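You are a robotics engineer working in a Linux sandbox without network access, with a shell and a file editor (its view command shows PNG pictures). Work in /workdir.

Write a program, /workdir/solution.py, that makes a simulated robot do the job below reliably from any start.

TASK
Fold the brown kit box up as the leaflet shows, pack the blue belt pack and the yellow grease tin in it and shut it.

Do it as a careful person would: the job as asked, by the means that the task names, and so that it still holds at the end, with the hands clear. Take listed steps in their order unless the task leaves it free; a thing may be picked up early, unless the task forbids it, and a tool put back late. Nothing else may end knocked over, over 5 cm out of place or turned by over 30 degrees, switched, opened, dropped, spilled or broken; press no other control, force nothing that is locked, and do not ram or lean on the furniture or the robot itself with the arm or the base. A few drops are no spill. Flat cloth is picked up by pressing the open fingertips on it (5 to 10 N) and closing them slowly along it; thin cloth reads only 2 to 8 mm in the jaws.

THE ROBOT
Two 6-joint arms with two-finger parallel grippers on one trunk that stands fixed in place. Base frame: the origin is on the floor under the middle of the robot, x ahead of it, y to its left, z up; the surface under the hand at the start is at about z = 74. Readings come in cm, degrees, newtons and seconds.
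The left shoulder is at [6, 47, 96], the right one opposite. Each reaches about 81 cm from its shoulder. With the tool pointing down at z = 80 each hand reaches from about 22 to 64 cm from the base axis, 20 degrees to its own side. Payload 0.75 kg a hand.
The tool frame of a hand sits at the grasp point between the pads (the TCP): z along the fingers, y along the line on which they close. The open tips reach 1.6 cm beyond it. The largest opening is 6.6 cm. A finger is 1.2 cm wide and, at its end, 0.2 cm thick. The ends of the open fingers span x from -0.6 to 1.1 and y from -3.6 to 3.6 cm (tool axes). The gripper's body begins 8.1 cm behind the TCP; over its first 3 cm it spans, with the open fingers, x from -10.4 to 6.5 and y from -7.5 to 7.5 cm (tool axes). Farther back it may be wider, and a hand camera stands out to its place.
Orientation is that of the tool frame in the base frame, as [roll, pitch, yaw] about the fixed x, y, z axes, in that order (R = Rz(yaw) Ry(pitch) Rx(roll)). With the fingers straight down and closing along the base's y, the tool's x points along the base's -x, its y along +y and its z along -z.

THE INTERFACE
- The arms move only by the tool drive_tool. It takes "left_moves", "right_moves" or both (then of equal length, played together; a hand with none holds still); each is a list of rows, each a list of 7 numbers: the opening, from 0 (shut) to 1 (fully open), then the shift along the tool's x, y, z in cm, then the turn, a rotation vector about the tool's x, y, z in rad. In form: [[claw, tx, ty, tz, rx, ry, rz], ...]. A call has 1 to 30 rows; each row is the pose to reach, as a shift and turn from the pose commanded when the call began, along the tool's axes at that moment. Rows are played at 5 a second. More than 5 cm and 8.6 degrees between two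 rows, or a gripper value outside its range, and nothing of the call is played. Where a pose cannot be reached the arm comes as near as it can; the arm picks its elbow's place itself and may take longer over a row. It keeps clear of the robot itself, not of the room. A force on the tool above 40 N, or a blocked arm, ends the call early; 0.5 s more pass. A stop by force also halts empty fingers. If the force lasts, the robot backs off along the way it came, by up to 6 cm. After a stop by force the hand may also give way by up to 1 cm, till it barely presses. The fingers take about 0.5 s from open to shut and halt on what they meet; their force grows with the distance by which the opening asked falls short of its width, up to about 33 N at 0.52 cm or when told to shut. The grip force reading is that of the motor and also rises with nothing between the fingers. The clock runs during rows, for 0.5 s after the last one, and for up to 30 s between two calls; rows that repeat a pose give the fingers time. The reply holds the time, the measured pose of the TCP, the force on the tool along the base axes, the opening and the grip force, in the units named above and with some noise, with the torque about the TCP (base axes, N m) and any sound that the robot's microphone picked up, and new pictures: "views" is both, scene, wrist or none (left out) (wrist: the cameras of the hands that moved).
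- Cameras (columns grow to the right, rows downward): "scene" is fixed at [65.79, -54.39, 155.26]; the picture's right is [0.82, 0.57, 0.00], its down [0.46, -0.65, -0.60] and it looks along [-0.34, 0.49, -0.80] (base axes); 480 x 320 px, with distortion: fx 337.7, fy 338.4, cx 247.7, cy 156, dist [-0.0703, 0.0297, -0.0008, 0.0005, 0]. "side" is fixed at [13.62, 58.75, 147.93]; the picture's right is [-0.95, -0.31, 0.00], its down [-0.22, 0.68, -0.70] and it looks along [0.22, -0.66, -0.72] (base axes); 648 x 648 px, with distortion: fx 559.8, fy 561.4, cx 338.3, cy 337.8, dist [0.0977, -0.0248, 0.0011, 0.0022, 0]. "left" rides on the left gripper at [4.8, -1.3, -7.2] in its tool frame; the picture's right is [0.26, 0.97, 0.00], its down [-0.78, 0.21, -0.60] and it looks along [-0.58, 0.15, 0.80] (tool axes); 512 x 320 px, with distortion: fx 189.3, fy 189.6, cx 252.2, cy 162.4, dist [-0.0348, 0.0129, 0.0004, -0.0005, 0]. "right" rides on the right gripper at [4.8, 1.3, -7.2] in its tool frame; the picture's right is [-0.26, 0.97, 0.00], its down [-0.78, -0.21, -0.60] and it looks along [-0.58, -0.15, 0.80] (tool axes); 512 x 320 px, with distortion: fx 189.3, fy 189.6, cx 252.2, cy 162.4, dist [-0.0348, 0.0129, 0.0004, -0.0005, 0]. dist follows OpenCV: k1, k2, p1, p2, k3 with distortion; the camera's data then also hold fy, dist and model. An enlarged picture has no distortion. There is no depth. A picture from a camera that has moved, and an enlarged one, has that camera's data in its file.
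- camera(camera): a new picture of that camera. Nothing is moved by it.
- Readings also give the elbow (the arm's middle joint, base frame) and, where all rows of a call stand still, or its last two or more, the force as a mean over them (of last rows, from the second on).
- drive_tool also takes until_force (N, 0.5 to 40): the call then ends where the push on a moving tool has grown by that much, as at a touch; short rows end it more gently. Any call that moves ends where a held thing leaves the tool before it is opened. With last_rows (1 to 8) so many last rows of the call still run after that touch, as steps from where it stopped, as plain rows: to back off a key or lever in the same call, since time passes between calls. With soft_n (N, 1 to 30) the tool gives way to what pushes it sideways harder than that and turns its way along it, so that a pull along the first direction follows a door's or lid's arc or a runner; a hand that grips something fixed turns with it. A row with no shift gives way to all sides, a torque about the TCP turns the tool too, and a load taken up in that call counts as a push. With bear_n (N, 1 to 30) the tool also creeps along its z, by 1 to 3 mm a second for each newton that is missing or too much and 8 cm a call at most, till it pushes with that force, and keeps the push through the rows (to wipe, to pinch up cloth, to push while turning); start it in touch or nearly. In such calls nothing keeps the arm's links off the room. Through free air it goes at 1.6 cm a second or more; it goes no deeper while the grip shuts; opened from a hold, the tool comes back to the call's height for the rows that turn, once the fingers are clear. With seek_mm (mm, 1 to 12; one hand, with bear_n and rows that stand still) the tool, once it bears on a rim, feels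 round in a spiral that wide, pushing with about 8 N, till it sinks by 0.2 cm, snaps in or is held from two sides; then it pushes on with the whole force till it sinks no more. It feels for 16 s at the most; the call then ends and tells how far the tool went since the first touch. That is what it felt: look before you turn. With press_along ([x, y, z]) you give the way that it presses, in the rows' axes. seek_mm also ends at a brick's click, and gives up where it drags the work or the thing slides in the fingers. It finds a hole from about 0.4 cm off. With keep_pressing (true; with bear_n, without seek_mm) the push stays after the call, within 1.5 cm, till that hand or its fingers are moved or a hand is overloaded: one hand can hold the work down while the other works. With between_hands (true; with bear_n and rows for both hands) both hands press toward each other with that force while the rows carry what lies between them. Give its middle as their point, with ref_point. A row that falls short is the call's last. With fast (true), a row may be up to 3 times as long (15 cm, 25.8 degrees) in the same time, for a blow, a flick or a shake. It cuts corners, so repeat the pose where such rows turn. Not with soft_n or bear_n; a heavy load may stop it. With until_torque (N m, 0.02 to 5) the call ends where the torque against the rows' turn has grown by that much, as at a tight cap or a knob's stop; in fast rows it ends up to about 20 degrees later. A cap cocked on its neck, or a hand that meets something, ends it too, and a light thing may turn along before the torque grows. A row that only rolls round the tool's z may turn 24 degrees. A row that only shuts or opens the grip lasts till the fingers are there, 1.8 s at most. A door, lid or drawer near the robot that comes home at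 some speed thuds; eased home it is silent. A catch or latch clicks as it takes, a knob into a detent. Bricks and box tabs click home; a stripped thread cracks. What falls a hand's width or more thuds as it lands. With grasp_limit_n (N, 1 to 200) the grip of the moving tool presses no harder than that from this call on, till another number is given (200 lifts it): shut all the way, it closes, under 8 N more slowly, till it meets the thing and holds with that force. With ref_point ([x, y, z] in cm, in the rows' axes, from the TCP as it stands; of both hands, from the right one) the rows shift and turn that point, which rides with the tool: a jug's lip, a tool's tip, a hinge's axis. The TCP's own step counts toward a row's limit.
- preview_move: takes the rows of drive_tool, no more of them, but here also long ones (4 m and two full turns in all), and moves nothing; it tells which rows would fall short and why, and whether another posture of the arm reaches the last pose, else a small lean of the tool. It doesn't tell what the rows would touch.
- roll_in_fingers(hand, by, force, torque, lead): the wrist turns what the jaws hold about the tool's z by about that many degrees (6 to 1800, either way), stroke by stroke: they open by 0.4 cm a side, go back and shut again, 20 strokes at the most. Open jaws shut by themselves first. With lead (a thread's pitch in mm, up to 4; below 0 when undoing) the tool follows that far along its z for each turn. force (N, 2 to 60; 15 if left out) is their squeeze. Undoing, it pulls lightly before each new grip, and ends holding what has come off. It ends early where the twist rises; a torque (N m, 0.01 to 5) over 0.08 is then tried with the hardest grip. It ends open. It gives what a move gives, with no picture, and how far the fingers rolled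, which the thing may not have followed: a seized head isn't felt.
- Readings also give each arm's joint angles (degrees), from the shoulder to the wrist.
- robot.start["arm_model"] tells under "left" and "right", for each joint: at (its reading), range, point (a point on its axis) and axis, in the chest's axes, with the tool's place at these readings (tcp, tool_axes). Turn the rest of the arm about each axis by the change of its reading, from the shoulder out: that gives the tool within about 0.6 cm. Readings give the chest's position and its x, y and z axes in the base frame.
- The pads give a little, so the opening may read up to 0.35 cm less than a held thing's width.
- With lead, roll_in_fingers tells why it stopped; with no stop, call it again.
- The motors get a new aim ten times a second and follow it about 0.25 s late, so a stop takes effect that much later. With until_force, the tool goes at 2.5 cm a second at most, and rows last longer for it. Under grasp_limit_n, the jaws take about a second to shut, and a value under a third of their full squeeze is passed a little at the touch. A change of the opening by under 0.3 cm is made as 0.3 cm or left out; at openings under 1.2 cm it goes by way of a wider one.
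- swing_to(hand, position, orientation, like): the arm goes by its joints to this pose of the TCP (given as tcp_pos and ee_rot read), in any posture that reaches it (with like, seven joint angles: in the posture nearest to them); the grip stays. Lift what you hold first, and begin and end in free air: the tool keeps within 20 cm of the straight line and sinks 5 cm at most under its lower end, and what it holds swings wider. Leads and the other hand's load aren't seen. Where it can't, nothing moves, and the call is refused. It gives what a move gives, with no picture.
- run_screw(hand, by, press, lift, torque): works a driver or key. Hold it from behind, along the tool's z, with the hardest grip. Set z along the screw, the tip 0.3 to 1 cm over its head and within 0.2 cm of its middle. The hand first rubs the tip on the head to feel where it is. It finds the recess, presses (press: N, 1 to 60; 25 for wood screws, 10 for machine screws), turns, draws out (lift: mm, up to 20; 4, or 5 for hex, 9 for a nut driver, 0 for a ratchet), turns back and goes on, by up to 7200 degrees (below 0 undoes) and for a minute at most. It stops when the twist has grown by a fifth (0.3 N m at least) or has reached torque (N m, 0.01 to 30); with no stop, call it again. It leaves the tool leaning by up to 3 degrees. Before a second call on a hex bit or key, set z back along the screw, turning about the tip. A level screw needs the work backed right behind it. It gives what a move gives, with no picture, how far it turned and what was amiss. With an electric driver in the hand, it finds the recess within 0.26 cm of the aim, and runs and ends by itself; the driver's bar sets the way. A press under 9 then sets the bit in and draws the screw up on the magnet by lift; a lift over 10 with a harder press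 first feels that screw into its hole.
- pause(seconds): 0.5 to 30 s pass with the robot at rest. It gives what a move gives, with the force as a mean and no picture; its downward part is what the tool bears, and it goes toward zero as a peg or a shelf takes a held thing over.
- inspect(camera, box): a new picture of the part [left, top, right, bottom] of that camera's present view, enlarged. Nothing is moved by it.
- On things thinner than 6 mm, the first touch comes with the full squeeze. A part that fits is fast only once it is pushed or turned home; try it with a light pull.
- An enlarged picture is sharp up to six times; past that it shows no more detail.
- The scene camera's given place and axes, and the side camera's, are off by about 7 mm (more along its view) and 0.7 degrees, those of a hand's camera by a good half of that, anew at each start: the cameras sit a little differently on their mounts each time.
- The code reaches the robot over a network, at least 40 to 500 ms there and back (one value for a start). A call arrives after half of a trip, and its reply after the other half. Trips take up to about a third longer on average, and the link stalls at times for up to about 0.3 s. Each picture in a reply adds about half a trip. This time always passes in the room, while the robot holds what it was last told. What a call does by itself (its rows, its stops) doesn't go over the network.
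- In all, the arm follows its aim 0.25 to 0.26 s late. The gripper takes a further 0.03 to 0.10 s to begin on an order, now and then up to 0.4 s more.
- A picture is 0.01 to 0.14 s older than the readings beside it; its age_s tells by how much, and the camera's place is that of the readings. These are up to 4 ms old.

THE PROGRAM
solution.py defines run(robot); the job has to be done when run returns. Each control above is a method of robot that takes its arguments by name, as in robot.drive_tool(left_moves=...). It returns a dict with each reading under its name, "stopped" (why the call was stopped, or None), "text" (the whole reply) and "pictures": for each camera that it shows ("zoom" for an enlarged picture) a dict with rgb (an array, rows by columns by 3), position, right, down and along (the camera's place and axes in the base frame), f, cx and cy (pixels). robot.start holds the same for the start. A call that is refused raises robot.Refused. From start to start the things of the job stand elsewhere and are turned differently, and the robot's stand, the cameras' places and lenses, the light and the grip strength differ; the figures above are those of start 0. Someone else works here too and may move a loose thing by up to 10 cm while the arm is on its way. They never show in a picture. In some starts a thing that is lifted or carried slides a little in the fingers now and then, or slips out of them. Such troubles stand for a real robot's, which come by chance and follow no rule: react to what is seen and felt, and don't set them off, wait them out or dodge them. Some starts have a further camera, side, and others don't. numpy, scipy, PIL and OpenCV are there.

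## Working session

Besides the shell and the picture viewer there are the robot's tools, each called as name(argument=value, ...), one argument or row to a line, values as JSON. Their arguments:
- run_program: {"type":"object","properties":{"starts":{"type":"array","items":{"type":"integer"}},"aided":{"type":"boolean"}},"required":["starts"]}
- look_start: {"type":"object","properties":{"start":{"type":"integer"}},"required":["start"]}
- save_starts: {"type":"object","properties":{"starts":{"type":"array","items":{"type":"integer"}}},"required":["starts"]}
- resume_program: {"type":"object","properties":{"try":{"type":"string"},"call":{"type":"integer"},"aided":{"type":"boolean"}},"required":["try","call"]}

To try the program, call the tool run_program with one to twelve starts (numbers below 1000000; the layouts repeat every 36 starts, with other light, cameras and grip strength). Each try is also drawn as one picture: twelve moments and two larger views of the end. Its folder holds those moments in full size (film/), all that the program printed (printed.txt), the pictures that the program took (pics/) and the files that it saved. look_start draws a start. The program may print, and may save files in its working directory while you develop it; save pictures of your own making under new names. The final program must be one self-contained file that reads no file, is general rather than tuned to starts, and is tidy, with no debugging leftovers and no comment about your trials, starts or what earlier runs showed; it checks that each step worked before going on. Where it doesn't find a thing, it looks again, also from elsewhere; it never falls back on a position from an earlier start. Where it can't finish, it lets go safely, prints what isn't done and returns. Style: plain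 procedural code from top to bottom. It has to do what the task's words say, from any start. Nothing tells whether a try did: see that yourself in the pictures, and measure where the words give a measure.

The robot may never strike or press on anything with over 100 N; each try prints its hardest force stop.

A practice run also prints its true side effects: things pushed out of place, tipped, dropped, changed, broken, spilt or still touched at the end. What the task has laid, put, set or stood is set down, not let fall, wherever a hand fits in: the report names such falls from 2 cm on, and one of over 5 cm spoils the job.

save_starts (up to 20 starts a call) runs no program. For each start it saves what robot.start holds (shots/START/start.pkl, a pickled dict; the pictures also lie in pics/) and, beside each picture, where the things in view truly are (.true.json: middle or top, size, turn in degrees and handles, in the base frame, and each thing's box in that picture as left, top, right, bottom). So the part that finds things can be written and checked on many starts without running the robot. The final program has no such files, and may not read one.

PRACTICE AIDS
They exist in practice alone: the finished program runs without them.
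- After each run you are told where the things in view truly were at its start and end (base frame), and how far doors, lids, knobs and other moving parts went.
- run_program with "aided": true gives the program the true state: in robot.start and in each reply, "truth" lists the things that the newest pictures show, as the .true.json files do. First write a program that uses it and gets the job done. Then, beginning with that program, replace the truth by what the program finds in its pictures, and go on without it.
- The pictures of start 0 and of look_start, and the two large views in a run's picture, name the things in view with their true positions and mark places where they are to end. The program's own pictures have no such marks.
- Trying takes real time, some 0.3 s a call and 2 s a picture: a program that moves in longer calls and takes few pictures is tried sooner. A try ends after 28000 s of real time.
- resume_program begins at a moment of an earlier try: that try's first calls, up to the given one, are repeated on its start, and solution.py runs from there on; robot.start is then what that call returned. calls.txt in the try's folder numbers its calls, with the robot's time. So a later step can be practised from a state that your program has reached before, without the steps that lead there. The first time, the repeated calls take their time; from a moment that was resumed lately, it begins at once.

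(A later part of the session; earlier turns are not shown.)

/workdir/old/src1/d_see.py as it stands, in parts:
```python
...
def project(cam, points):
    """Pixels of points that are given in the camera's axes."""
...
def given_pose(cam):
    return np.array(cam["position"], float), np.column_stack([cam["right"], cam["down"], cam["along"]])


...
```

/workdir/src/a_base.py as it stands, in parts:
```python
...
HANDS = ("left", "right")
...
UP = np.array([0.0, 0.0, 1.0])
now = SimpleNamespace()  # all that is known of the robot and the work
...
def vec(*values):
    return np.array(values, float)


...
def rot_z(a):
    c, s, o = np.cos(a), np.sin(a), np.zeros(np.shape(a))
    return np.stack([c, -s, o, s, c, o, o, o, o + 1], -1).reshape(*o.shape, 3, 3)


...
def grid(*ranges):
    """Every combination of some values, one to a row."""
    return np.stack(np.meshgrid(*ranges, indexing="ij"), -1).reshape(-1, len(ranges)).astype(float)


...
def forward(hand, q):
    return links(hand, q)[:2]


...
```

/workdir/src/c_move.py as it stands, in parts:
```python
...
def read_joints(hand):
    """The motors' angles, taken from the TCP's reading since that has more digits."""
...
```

View /workdir/v/s2.png

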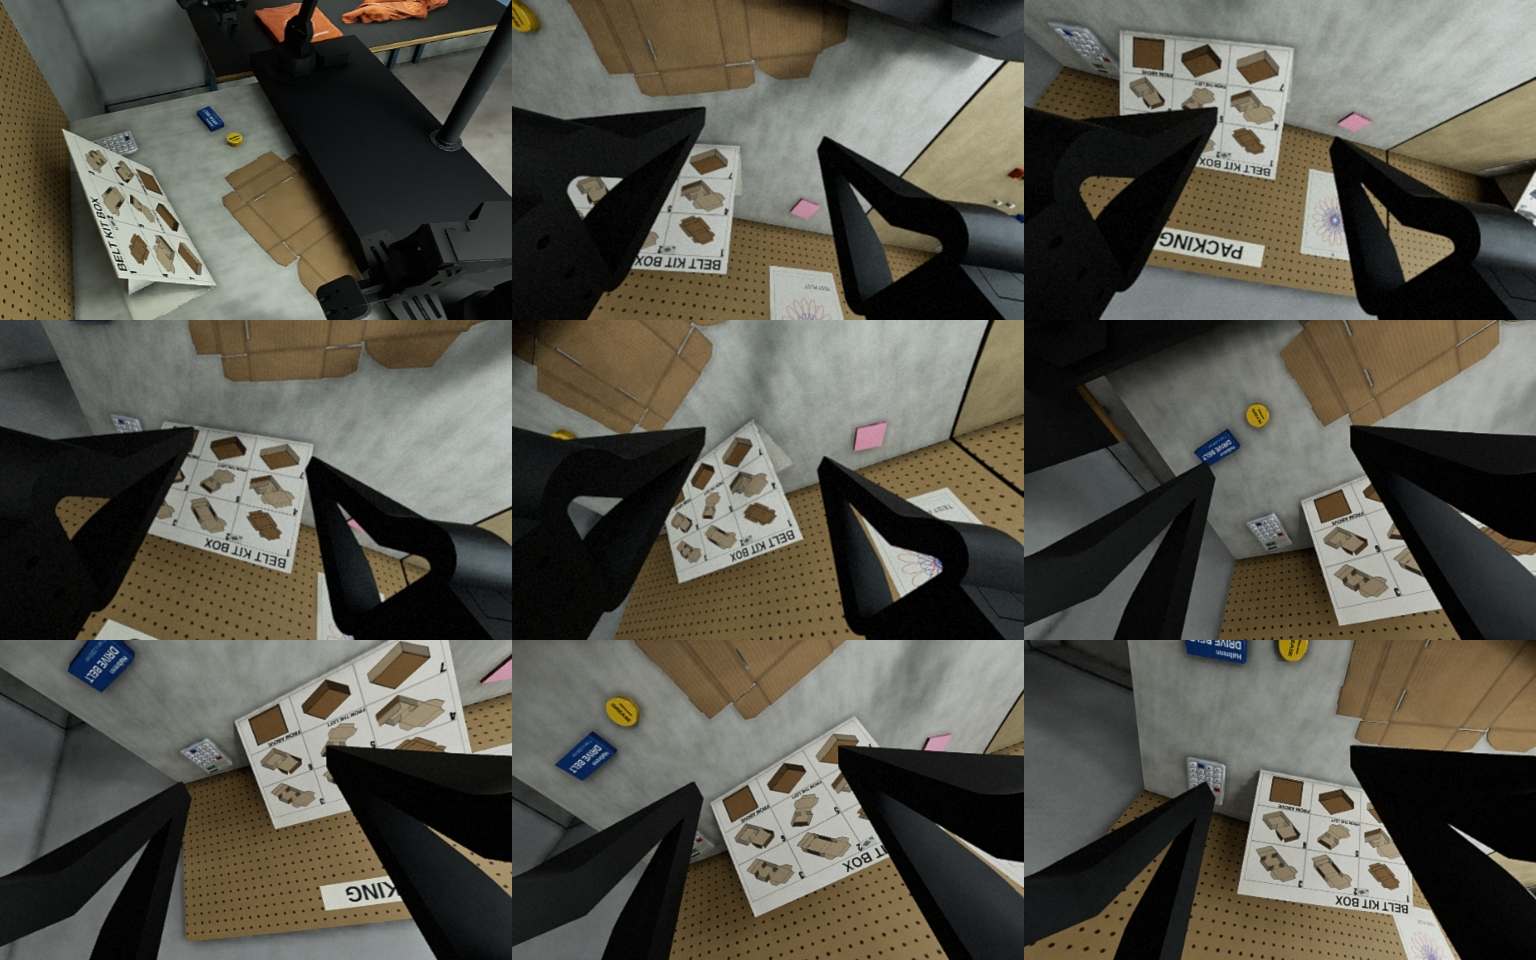

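View /workdir/v/s18.png

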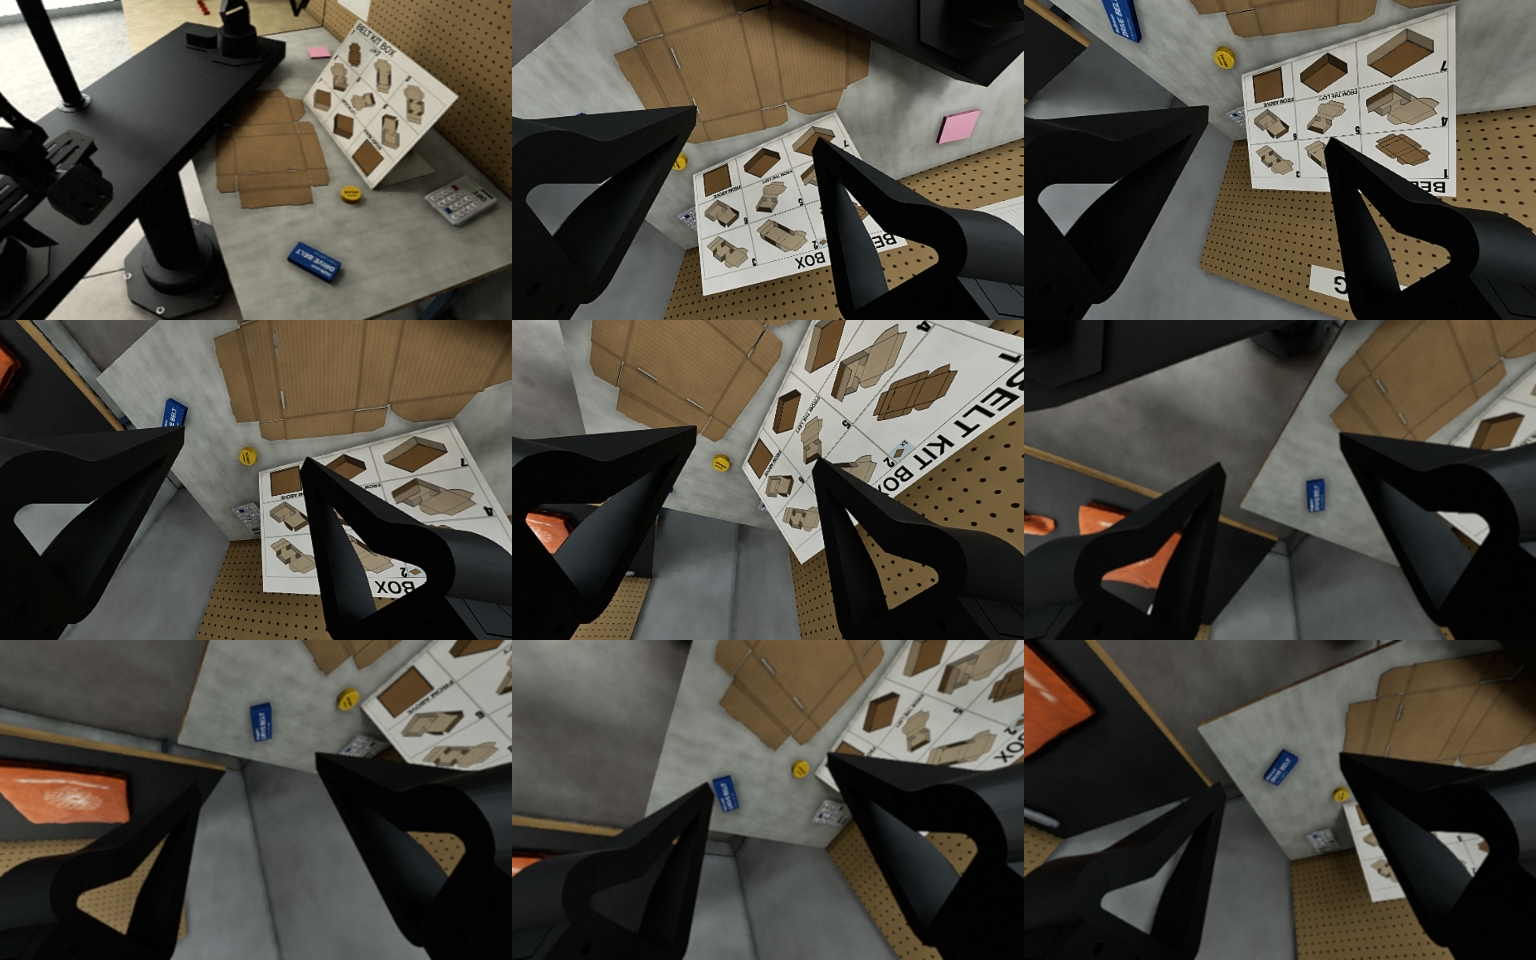

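View /workdir/v/s9.png

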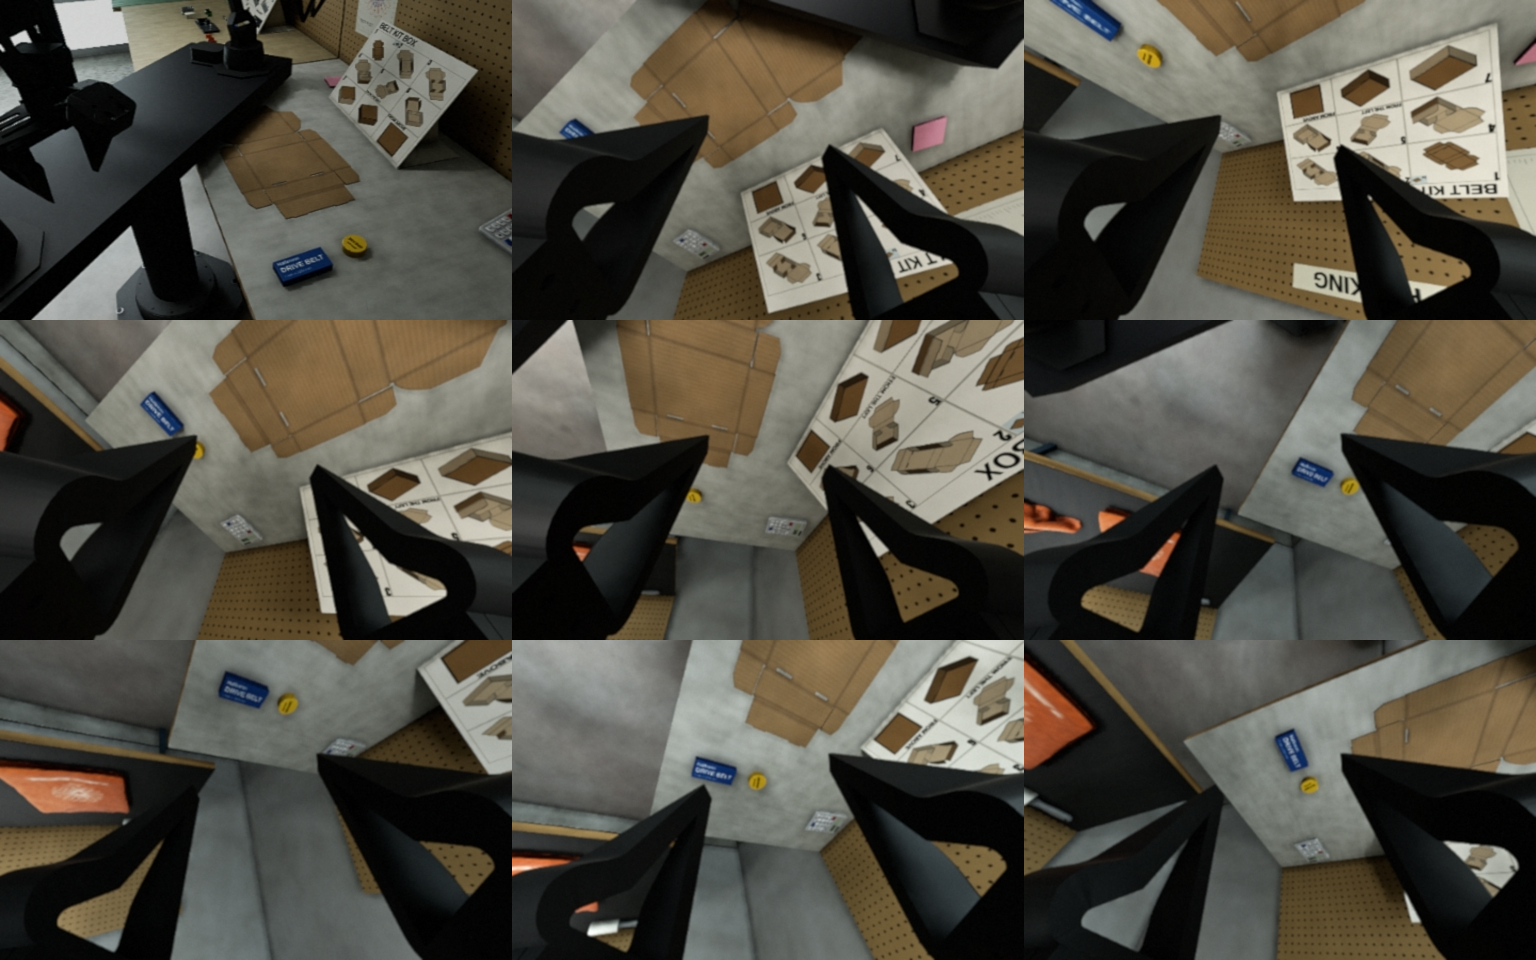

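View /workdir/v/s28.png

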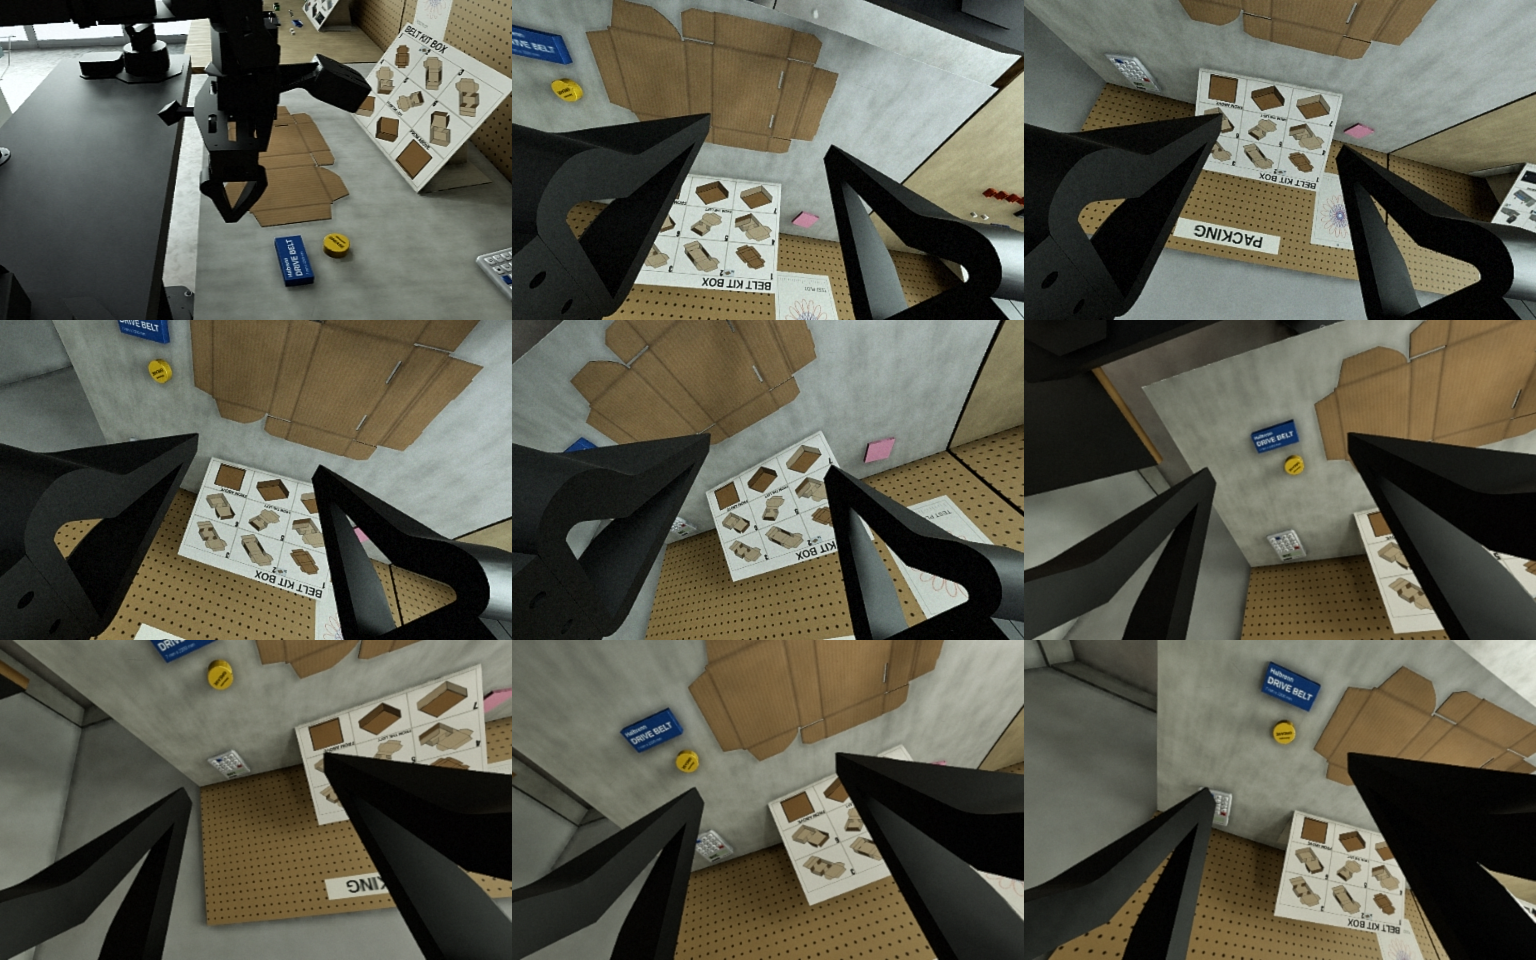

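```bash
cd /workdir; cat > dev/t16.py <<'E'
import pickle,numpy as np,cv2,sys,glob
for f in sorted(glob.glob('src/[a-d]_*.py')): exec(open(f).read())
exec(open('old/src1/d_see.py').read().split('def make_rim')[0])
np.set_printoptions(precision=2,suppress=True,linewidth=200)
for s in (2,3,9,14,18,28):
    D=pickle.load(open(f'runs/044_start{s}/data.pkl','rb'))
    T={}
    for d in D:
        for t in d['truth']: T[t['name']]=t
    print(s,[(n,T[n]['centre'],T[n]['size'],T[n]['yaw']) for n in T if not n.startswith(('brown','blue','yellow'))])
    for d in D[0:2]+D[5:6]:
        cam=d['pic']; p,R=given_pose(cam); im=cv2.GaussianBlur(cam['rgb'],(0,0),1)
        if d['cam']!='scene' and s in(2,3):
            pt,Rt=forward(d['cam'],d['q'][d['cam']]); print((p-pt)@Rt,(Rt.T@R).T.ravel().round(4),cam['position'],cam['along'],cam['f'],cam['dist'])
        o=[]
        for n,dz in (('brown kit box',0),('blue belt pack',1),('yellow grease tin',1)):
            u=project(cam,(vec(*T[n]['centre'])+UP*dz-p)@R).astype(int)
            if 0<=u[0]<im.shape[1] and 0<=u[1]<im.shape[0]: o.append(im[u[1],u[0]])
        print('   ',d['cam'],im.shape,*o)
E
python3 dev/t16.py; ls pics v | head -50
```

```text
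2 [('leaflet', [64.7, -1.2, 87.3], [42.0, 19.3, 26.5], -78.0)]
    scene (320, 480, 3) [131 109  70] [ 50  77 109] [152 130  25]
[ 4.84 -1.24 -7.19] [ 0.26  0.97 -0.   -0.78  0.21 -0.59 -0.58  0.15  0.8 ] [ 23.5   18.66 116.89] [ 0.57  0.16 -0.8 ] 189.3 [-0.03  0.01  0.   -0.    0.  ]
    left (320, 512, 3) [101  83  54]
[ 4.86  1.27 -7.29] [-0.26  0.97  0.   -0.78 -0.21 -0.6  -0.58 -0.15  0.8 ] [ 23.06 -18.79 117.13] [ 0.58 -0.15 -0.8 ] 189.3 [-0.03  0.01  0.   -0.    0.  ]
    right (320, 512, 3) [122  99  66] [ 34  60 104] [166 137  21]
3 []
    scene (320, 480, 3) [29 30 30] [8 9 9] [22 19 11]
[ 4.86 -1.28 -7.17] [ 0.26  0.97 -0.   -0.78  0.2  -0.6  -0.58  0.15  0.8 ] [ 23.13  18.64 117.09] [ 0.58  0.16 -0.8 ] 189.3 [-0.03  0.01  0.   -0.    0.  ]
    left (320, 512, 3) [115  92  62] [23 24 22]
[ 4.66  1.2  -7.08] [-0.26  0.97 -0.   -0.77 -0.21 -0.6  -0.58 -0.15  0.8 ] [ 23.38 -18.67 117.11] [ 0.57 -0.16 -0.8 ] 189.3 [-0.03  0.01  0.   -0.    0.  ]
    right (320, 512, 3) [139 112  75] [10 36 81] [125 126 114]
9 [('leaflet', [55.0, 43.7, 87.3], [42.0, 19.3, 26.5], -48.0), ('sticky notes', [33.0, 66.2, 74.5], [7.6, 7.6, 1.0], -57.0)]
    scene (320, 480, 3) [101  82  53] [ 76  92 114] [104  85   9]
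    left (320, 512, 3) [126  98  63] [121 123 118] [21 22 22]
    right (320, 512, 3) [131 106  72] [ 87 107 136] [155 130  30]
14 []
    scene (320, 480, 3) [118  92  60] [29 51 88] [116  91  14]
    left (320, 512, 3) [79 62 41] [ 67  85 121]
    right (320, 512, 3) [153 122  84] [ 98 116 151] [167 136  13]
18 [('leaflet', [54.0, 32.9, 87.3], [42.0, 19.3, 26.5], -45.0)]
    scene (320, 480, 3) [124  96  58] [ 52  70 100] [136 105  13]
    left (320, 512, 3) [130 103  67] [14 15 15] [113 110  94]
    right (320, 512, 3) [113  89  58] [24 47 86] [2 2 2]
28 []
    scene (320, 480, 3) [4 5 5] [ 38  66 106] [148 125  28]
    left (320, 512, 3) [123 104  71] [55 75 97] [117 124 116]
    right (320, 512, 3) [148 120  77] [44 67 98] [179 149  27]
pics:

v:
a.png
b.png
c.png
cal.pkl
s14.png
s18.png
s2.png
s28.png
s3.png
s9.png
```

```bash
cd /workdir; cat > dev/t17.py <<'E'
import pickle,numpy as np,cv2,sys,glob
for f in sorted(glob.glob('src/[a-d]_*.py')): exec(open(f).read())
exec(open('old/src1/d_see.py').read().split('def make_rim')[0])
np.set_printoptions(precision=4,suppress=True,linewidth=200)
for s in (2,3,9,14):
    now.reading=pickle.load(open(f'shots/{s}/start.pkl','rb'))
    for h in HANDS:
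        cam=now.reading['pictures'][h]; p,R=given_pose(cam); pt,Rt=forward(h,read_joints(h))
        print((p-pt)@Rt,(Rt.T@R).T.ravel(),cam['position'],cam['along'])
print(now.reading['left_tcp_pos'],now.reading['left_ee_rot'])
ims=[]
for s,k in ((9,2),(18,2),(2,2),(9,0),(18,0),(2,8)):
    D=pickle.load(open(f'runs/044_start{s}/data.pkl','rb'))
    T={}
    for d in D:
        for t in d['truth']: T[t['name']]=t
    L=T['leaflet']; yaw=np.radians(L['yaw']); cam=D[k]['pic']; p,R=given_pose(cam)
    a=np.radians(27); X=rot_z(yaw)[:,0]; Bk=rot_z(yaw)[:,1]
    foot=vec(*L['centre'][:2],74)-Bk*19.3/2; V=Bk*np.sin(a)+UP*np.cos(a)
    g=grid(np.arange(35,-5,-.1),np.arange(-25,25,.1)); P=foot+g[:,1:]*X+g[:,:1]*V
    u=project(cam,(P-p)@R).reshape(400,500,2).astype(np.float32)
    im=cv2.remap(cam['rgb'],u[...,0],u[...,1],cv2.INTER_LINEAR); cv2.rectangle(im,(40,53),(460,350),(255,0,0)); ims.append(im)
cv2.imwrite('v/a.png',np.vstack([np.hstack(ims[:3]),np.hstack(ims[3:])])[...,::-1])
E
python3 dev/t17.py
```

```text
[ 4.8677 -1.2553 -7.1673] [ 0.2557  0.9668 -0.0007 -0.7766  0.2049 -0.5958 -0.5758  0.153   0.8032] [ 24.12  -0.7  113.1 ] [ 0.5683  0.1668 -0.8058]
[ 4.9083  1.2702 -7.2839] [-0.2564  0.9666 -0.0002 -0.7763 -0.206  -0.5956 -0.5758 -0.1525  0.8033] [ 35.37 -40.26 107.16] [ 0.5606 -0.1557 -0.8134]
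[ 4.853  -1.2887 -7.1973] [ 0.2553  0.9668 -0.0003 -0.7755  0.2046 -0.5972 -0.5774  0.1527  0.8021] [ 23.57   4.48 113.12] [ 0.5682  0.1661 -0.806 ]
[ 4.6892  1.2045 -7.05  ] [-0.2572  0.9663  0.0003 -0.7754 -0.2062 -0.5968 -0.5768 -0.1538  0.8023] [ 33.2  -28.4  109.97] [ 0.5633 -0.1588 -0.8109]
[ 4.8479 -1.2758 -7.1739] [ 0.2578  0.9662 -0.001  -0.7758  0.2064 -0.5962 -0.5758  0.1545  0.8029] [ 26.44  15.37 113.54] [ 0.5649  0.1661 -0.8083]
[ 4.8442  1.2298 -7.2739] [-0.2541  0.9672 -0.0007 -0.7769 -0.2045 -0.5957 -0.5763 -0.1509  0.8033] [ 27.79 -12.38 107.37] [ 0.567  -0.1629 -0.8075]
[ 4.8257 -1.2969 -7.1913] [ 0.2553  0.9669 -0.0001 -0.775   0.2045 -0.5979 -0.578   0.1527  0.8015] [ 29.56   7.19 110.31] [ 0.5663  0.1651 -0.8074]
[ 4.7846  1.3013 -7.2722] [-0.2555  0.9668 -0.0003 -0.7751 -0.2052 -0.5976 -0.5777 -0.1524  0.8018] [ 28.67 -23.81 112.22] [ 0.5651 -0.1622 -0.8089]
[34.28, 8.6, 103.07] [178.9, -0.9, 179.7]
```

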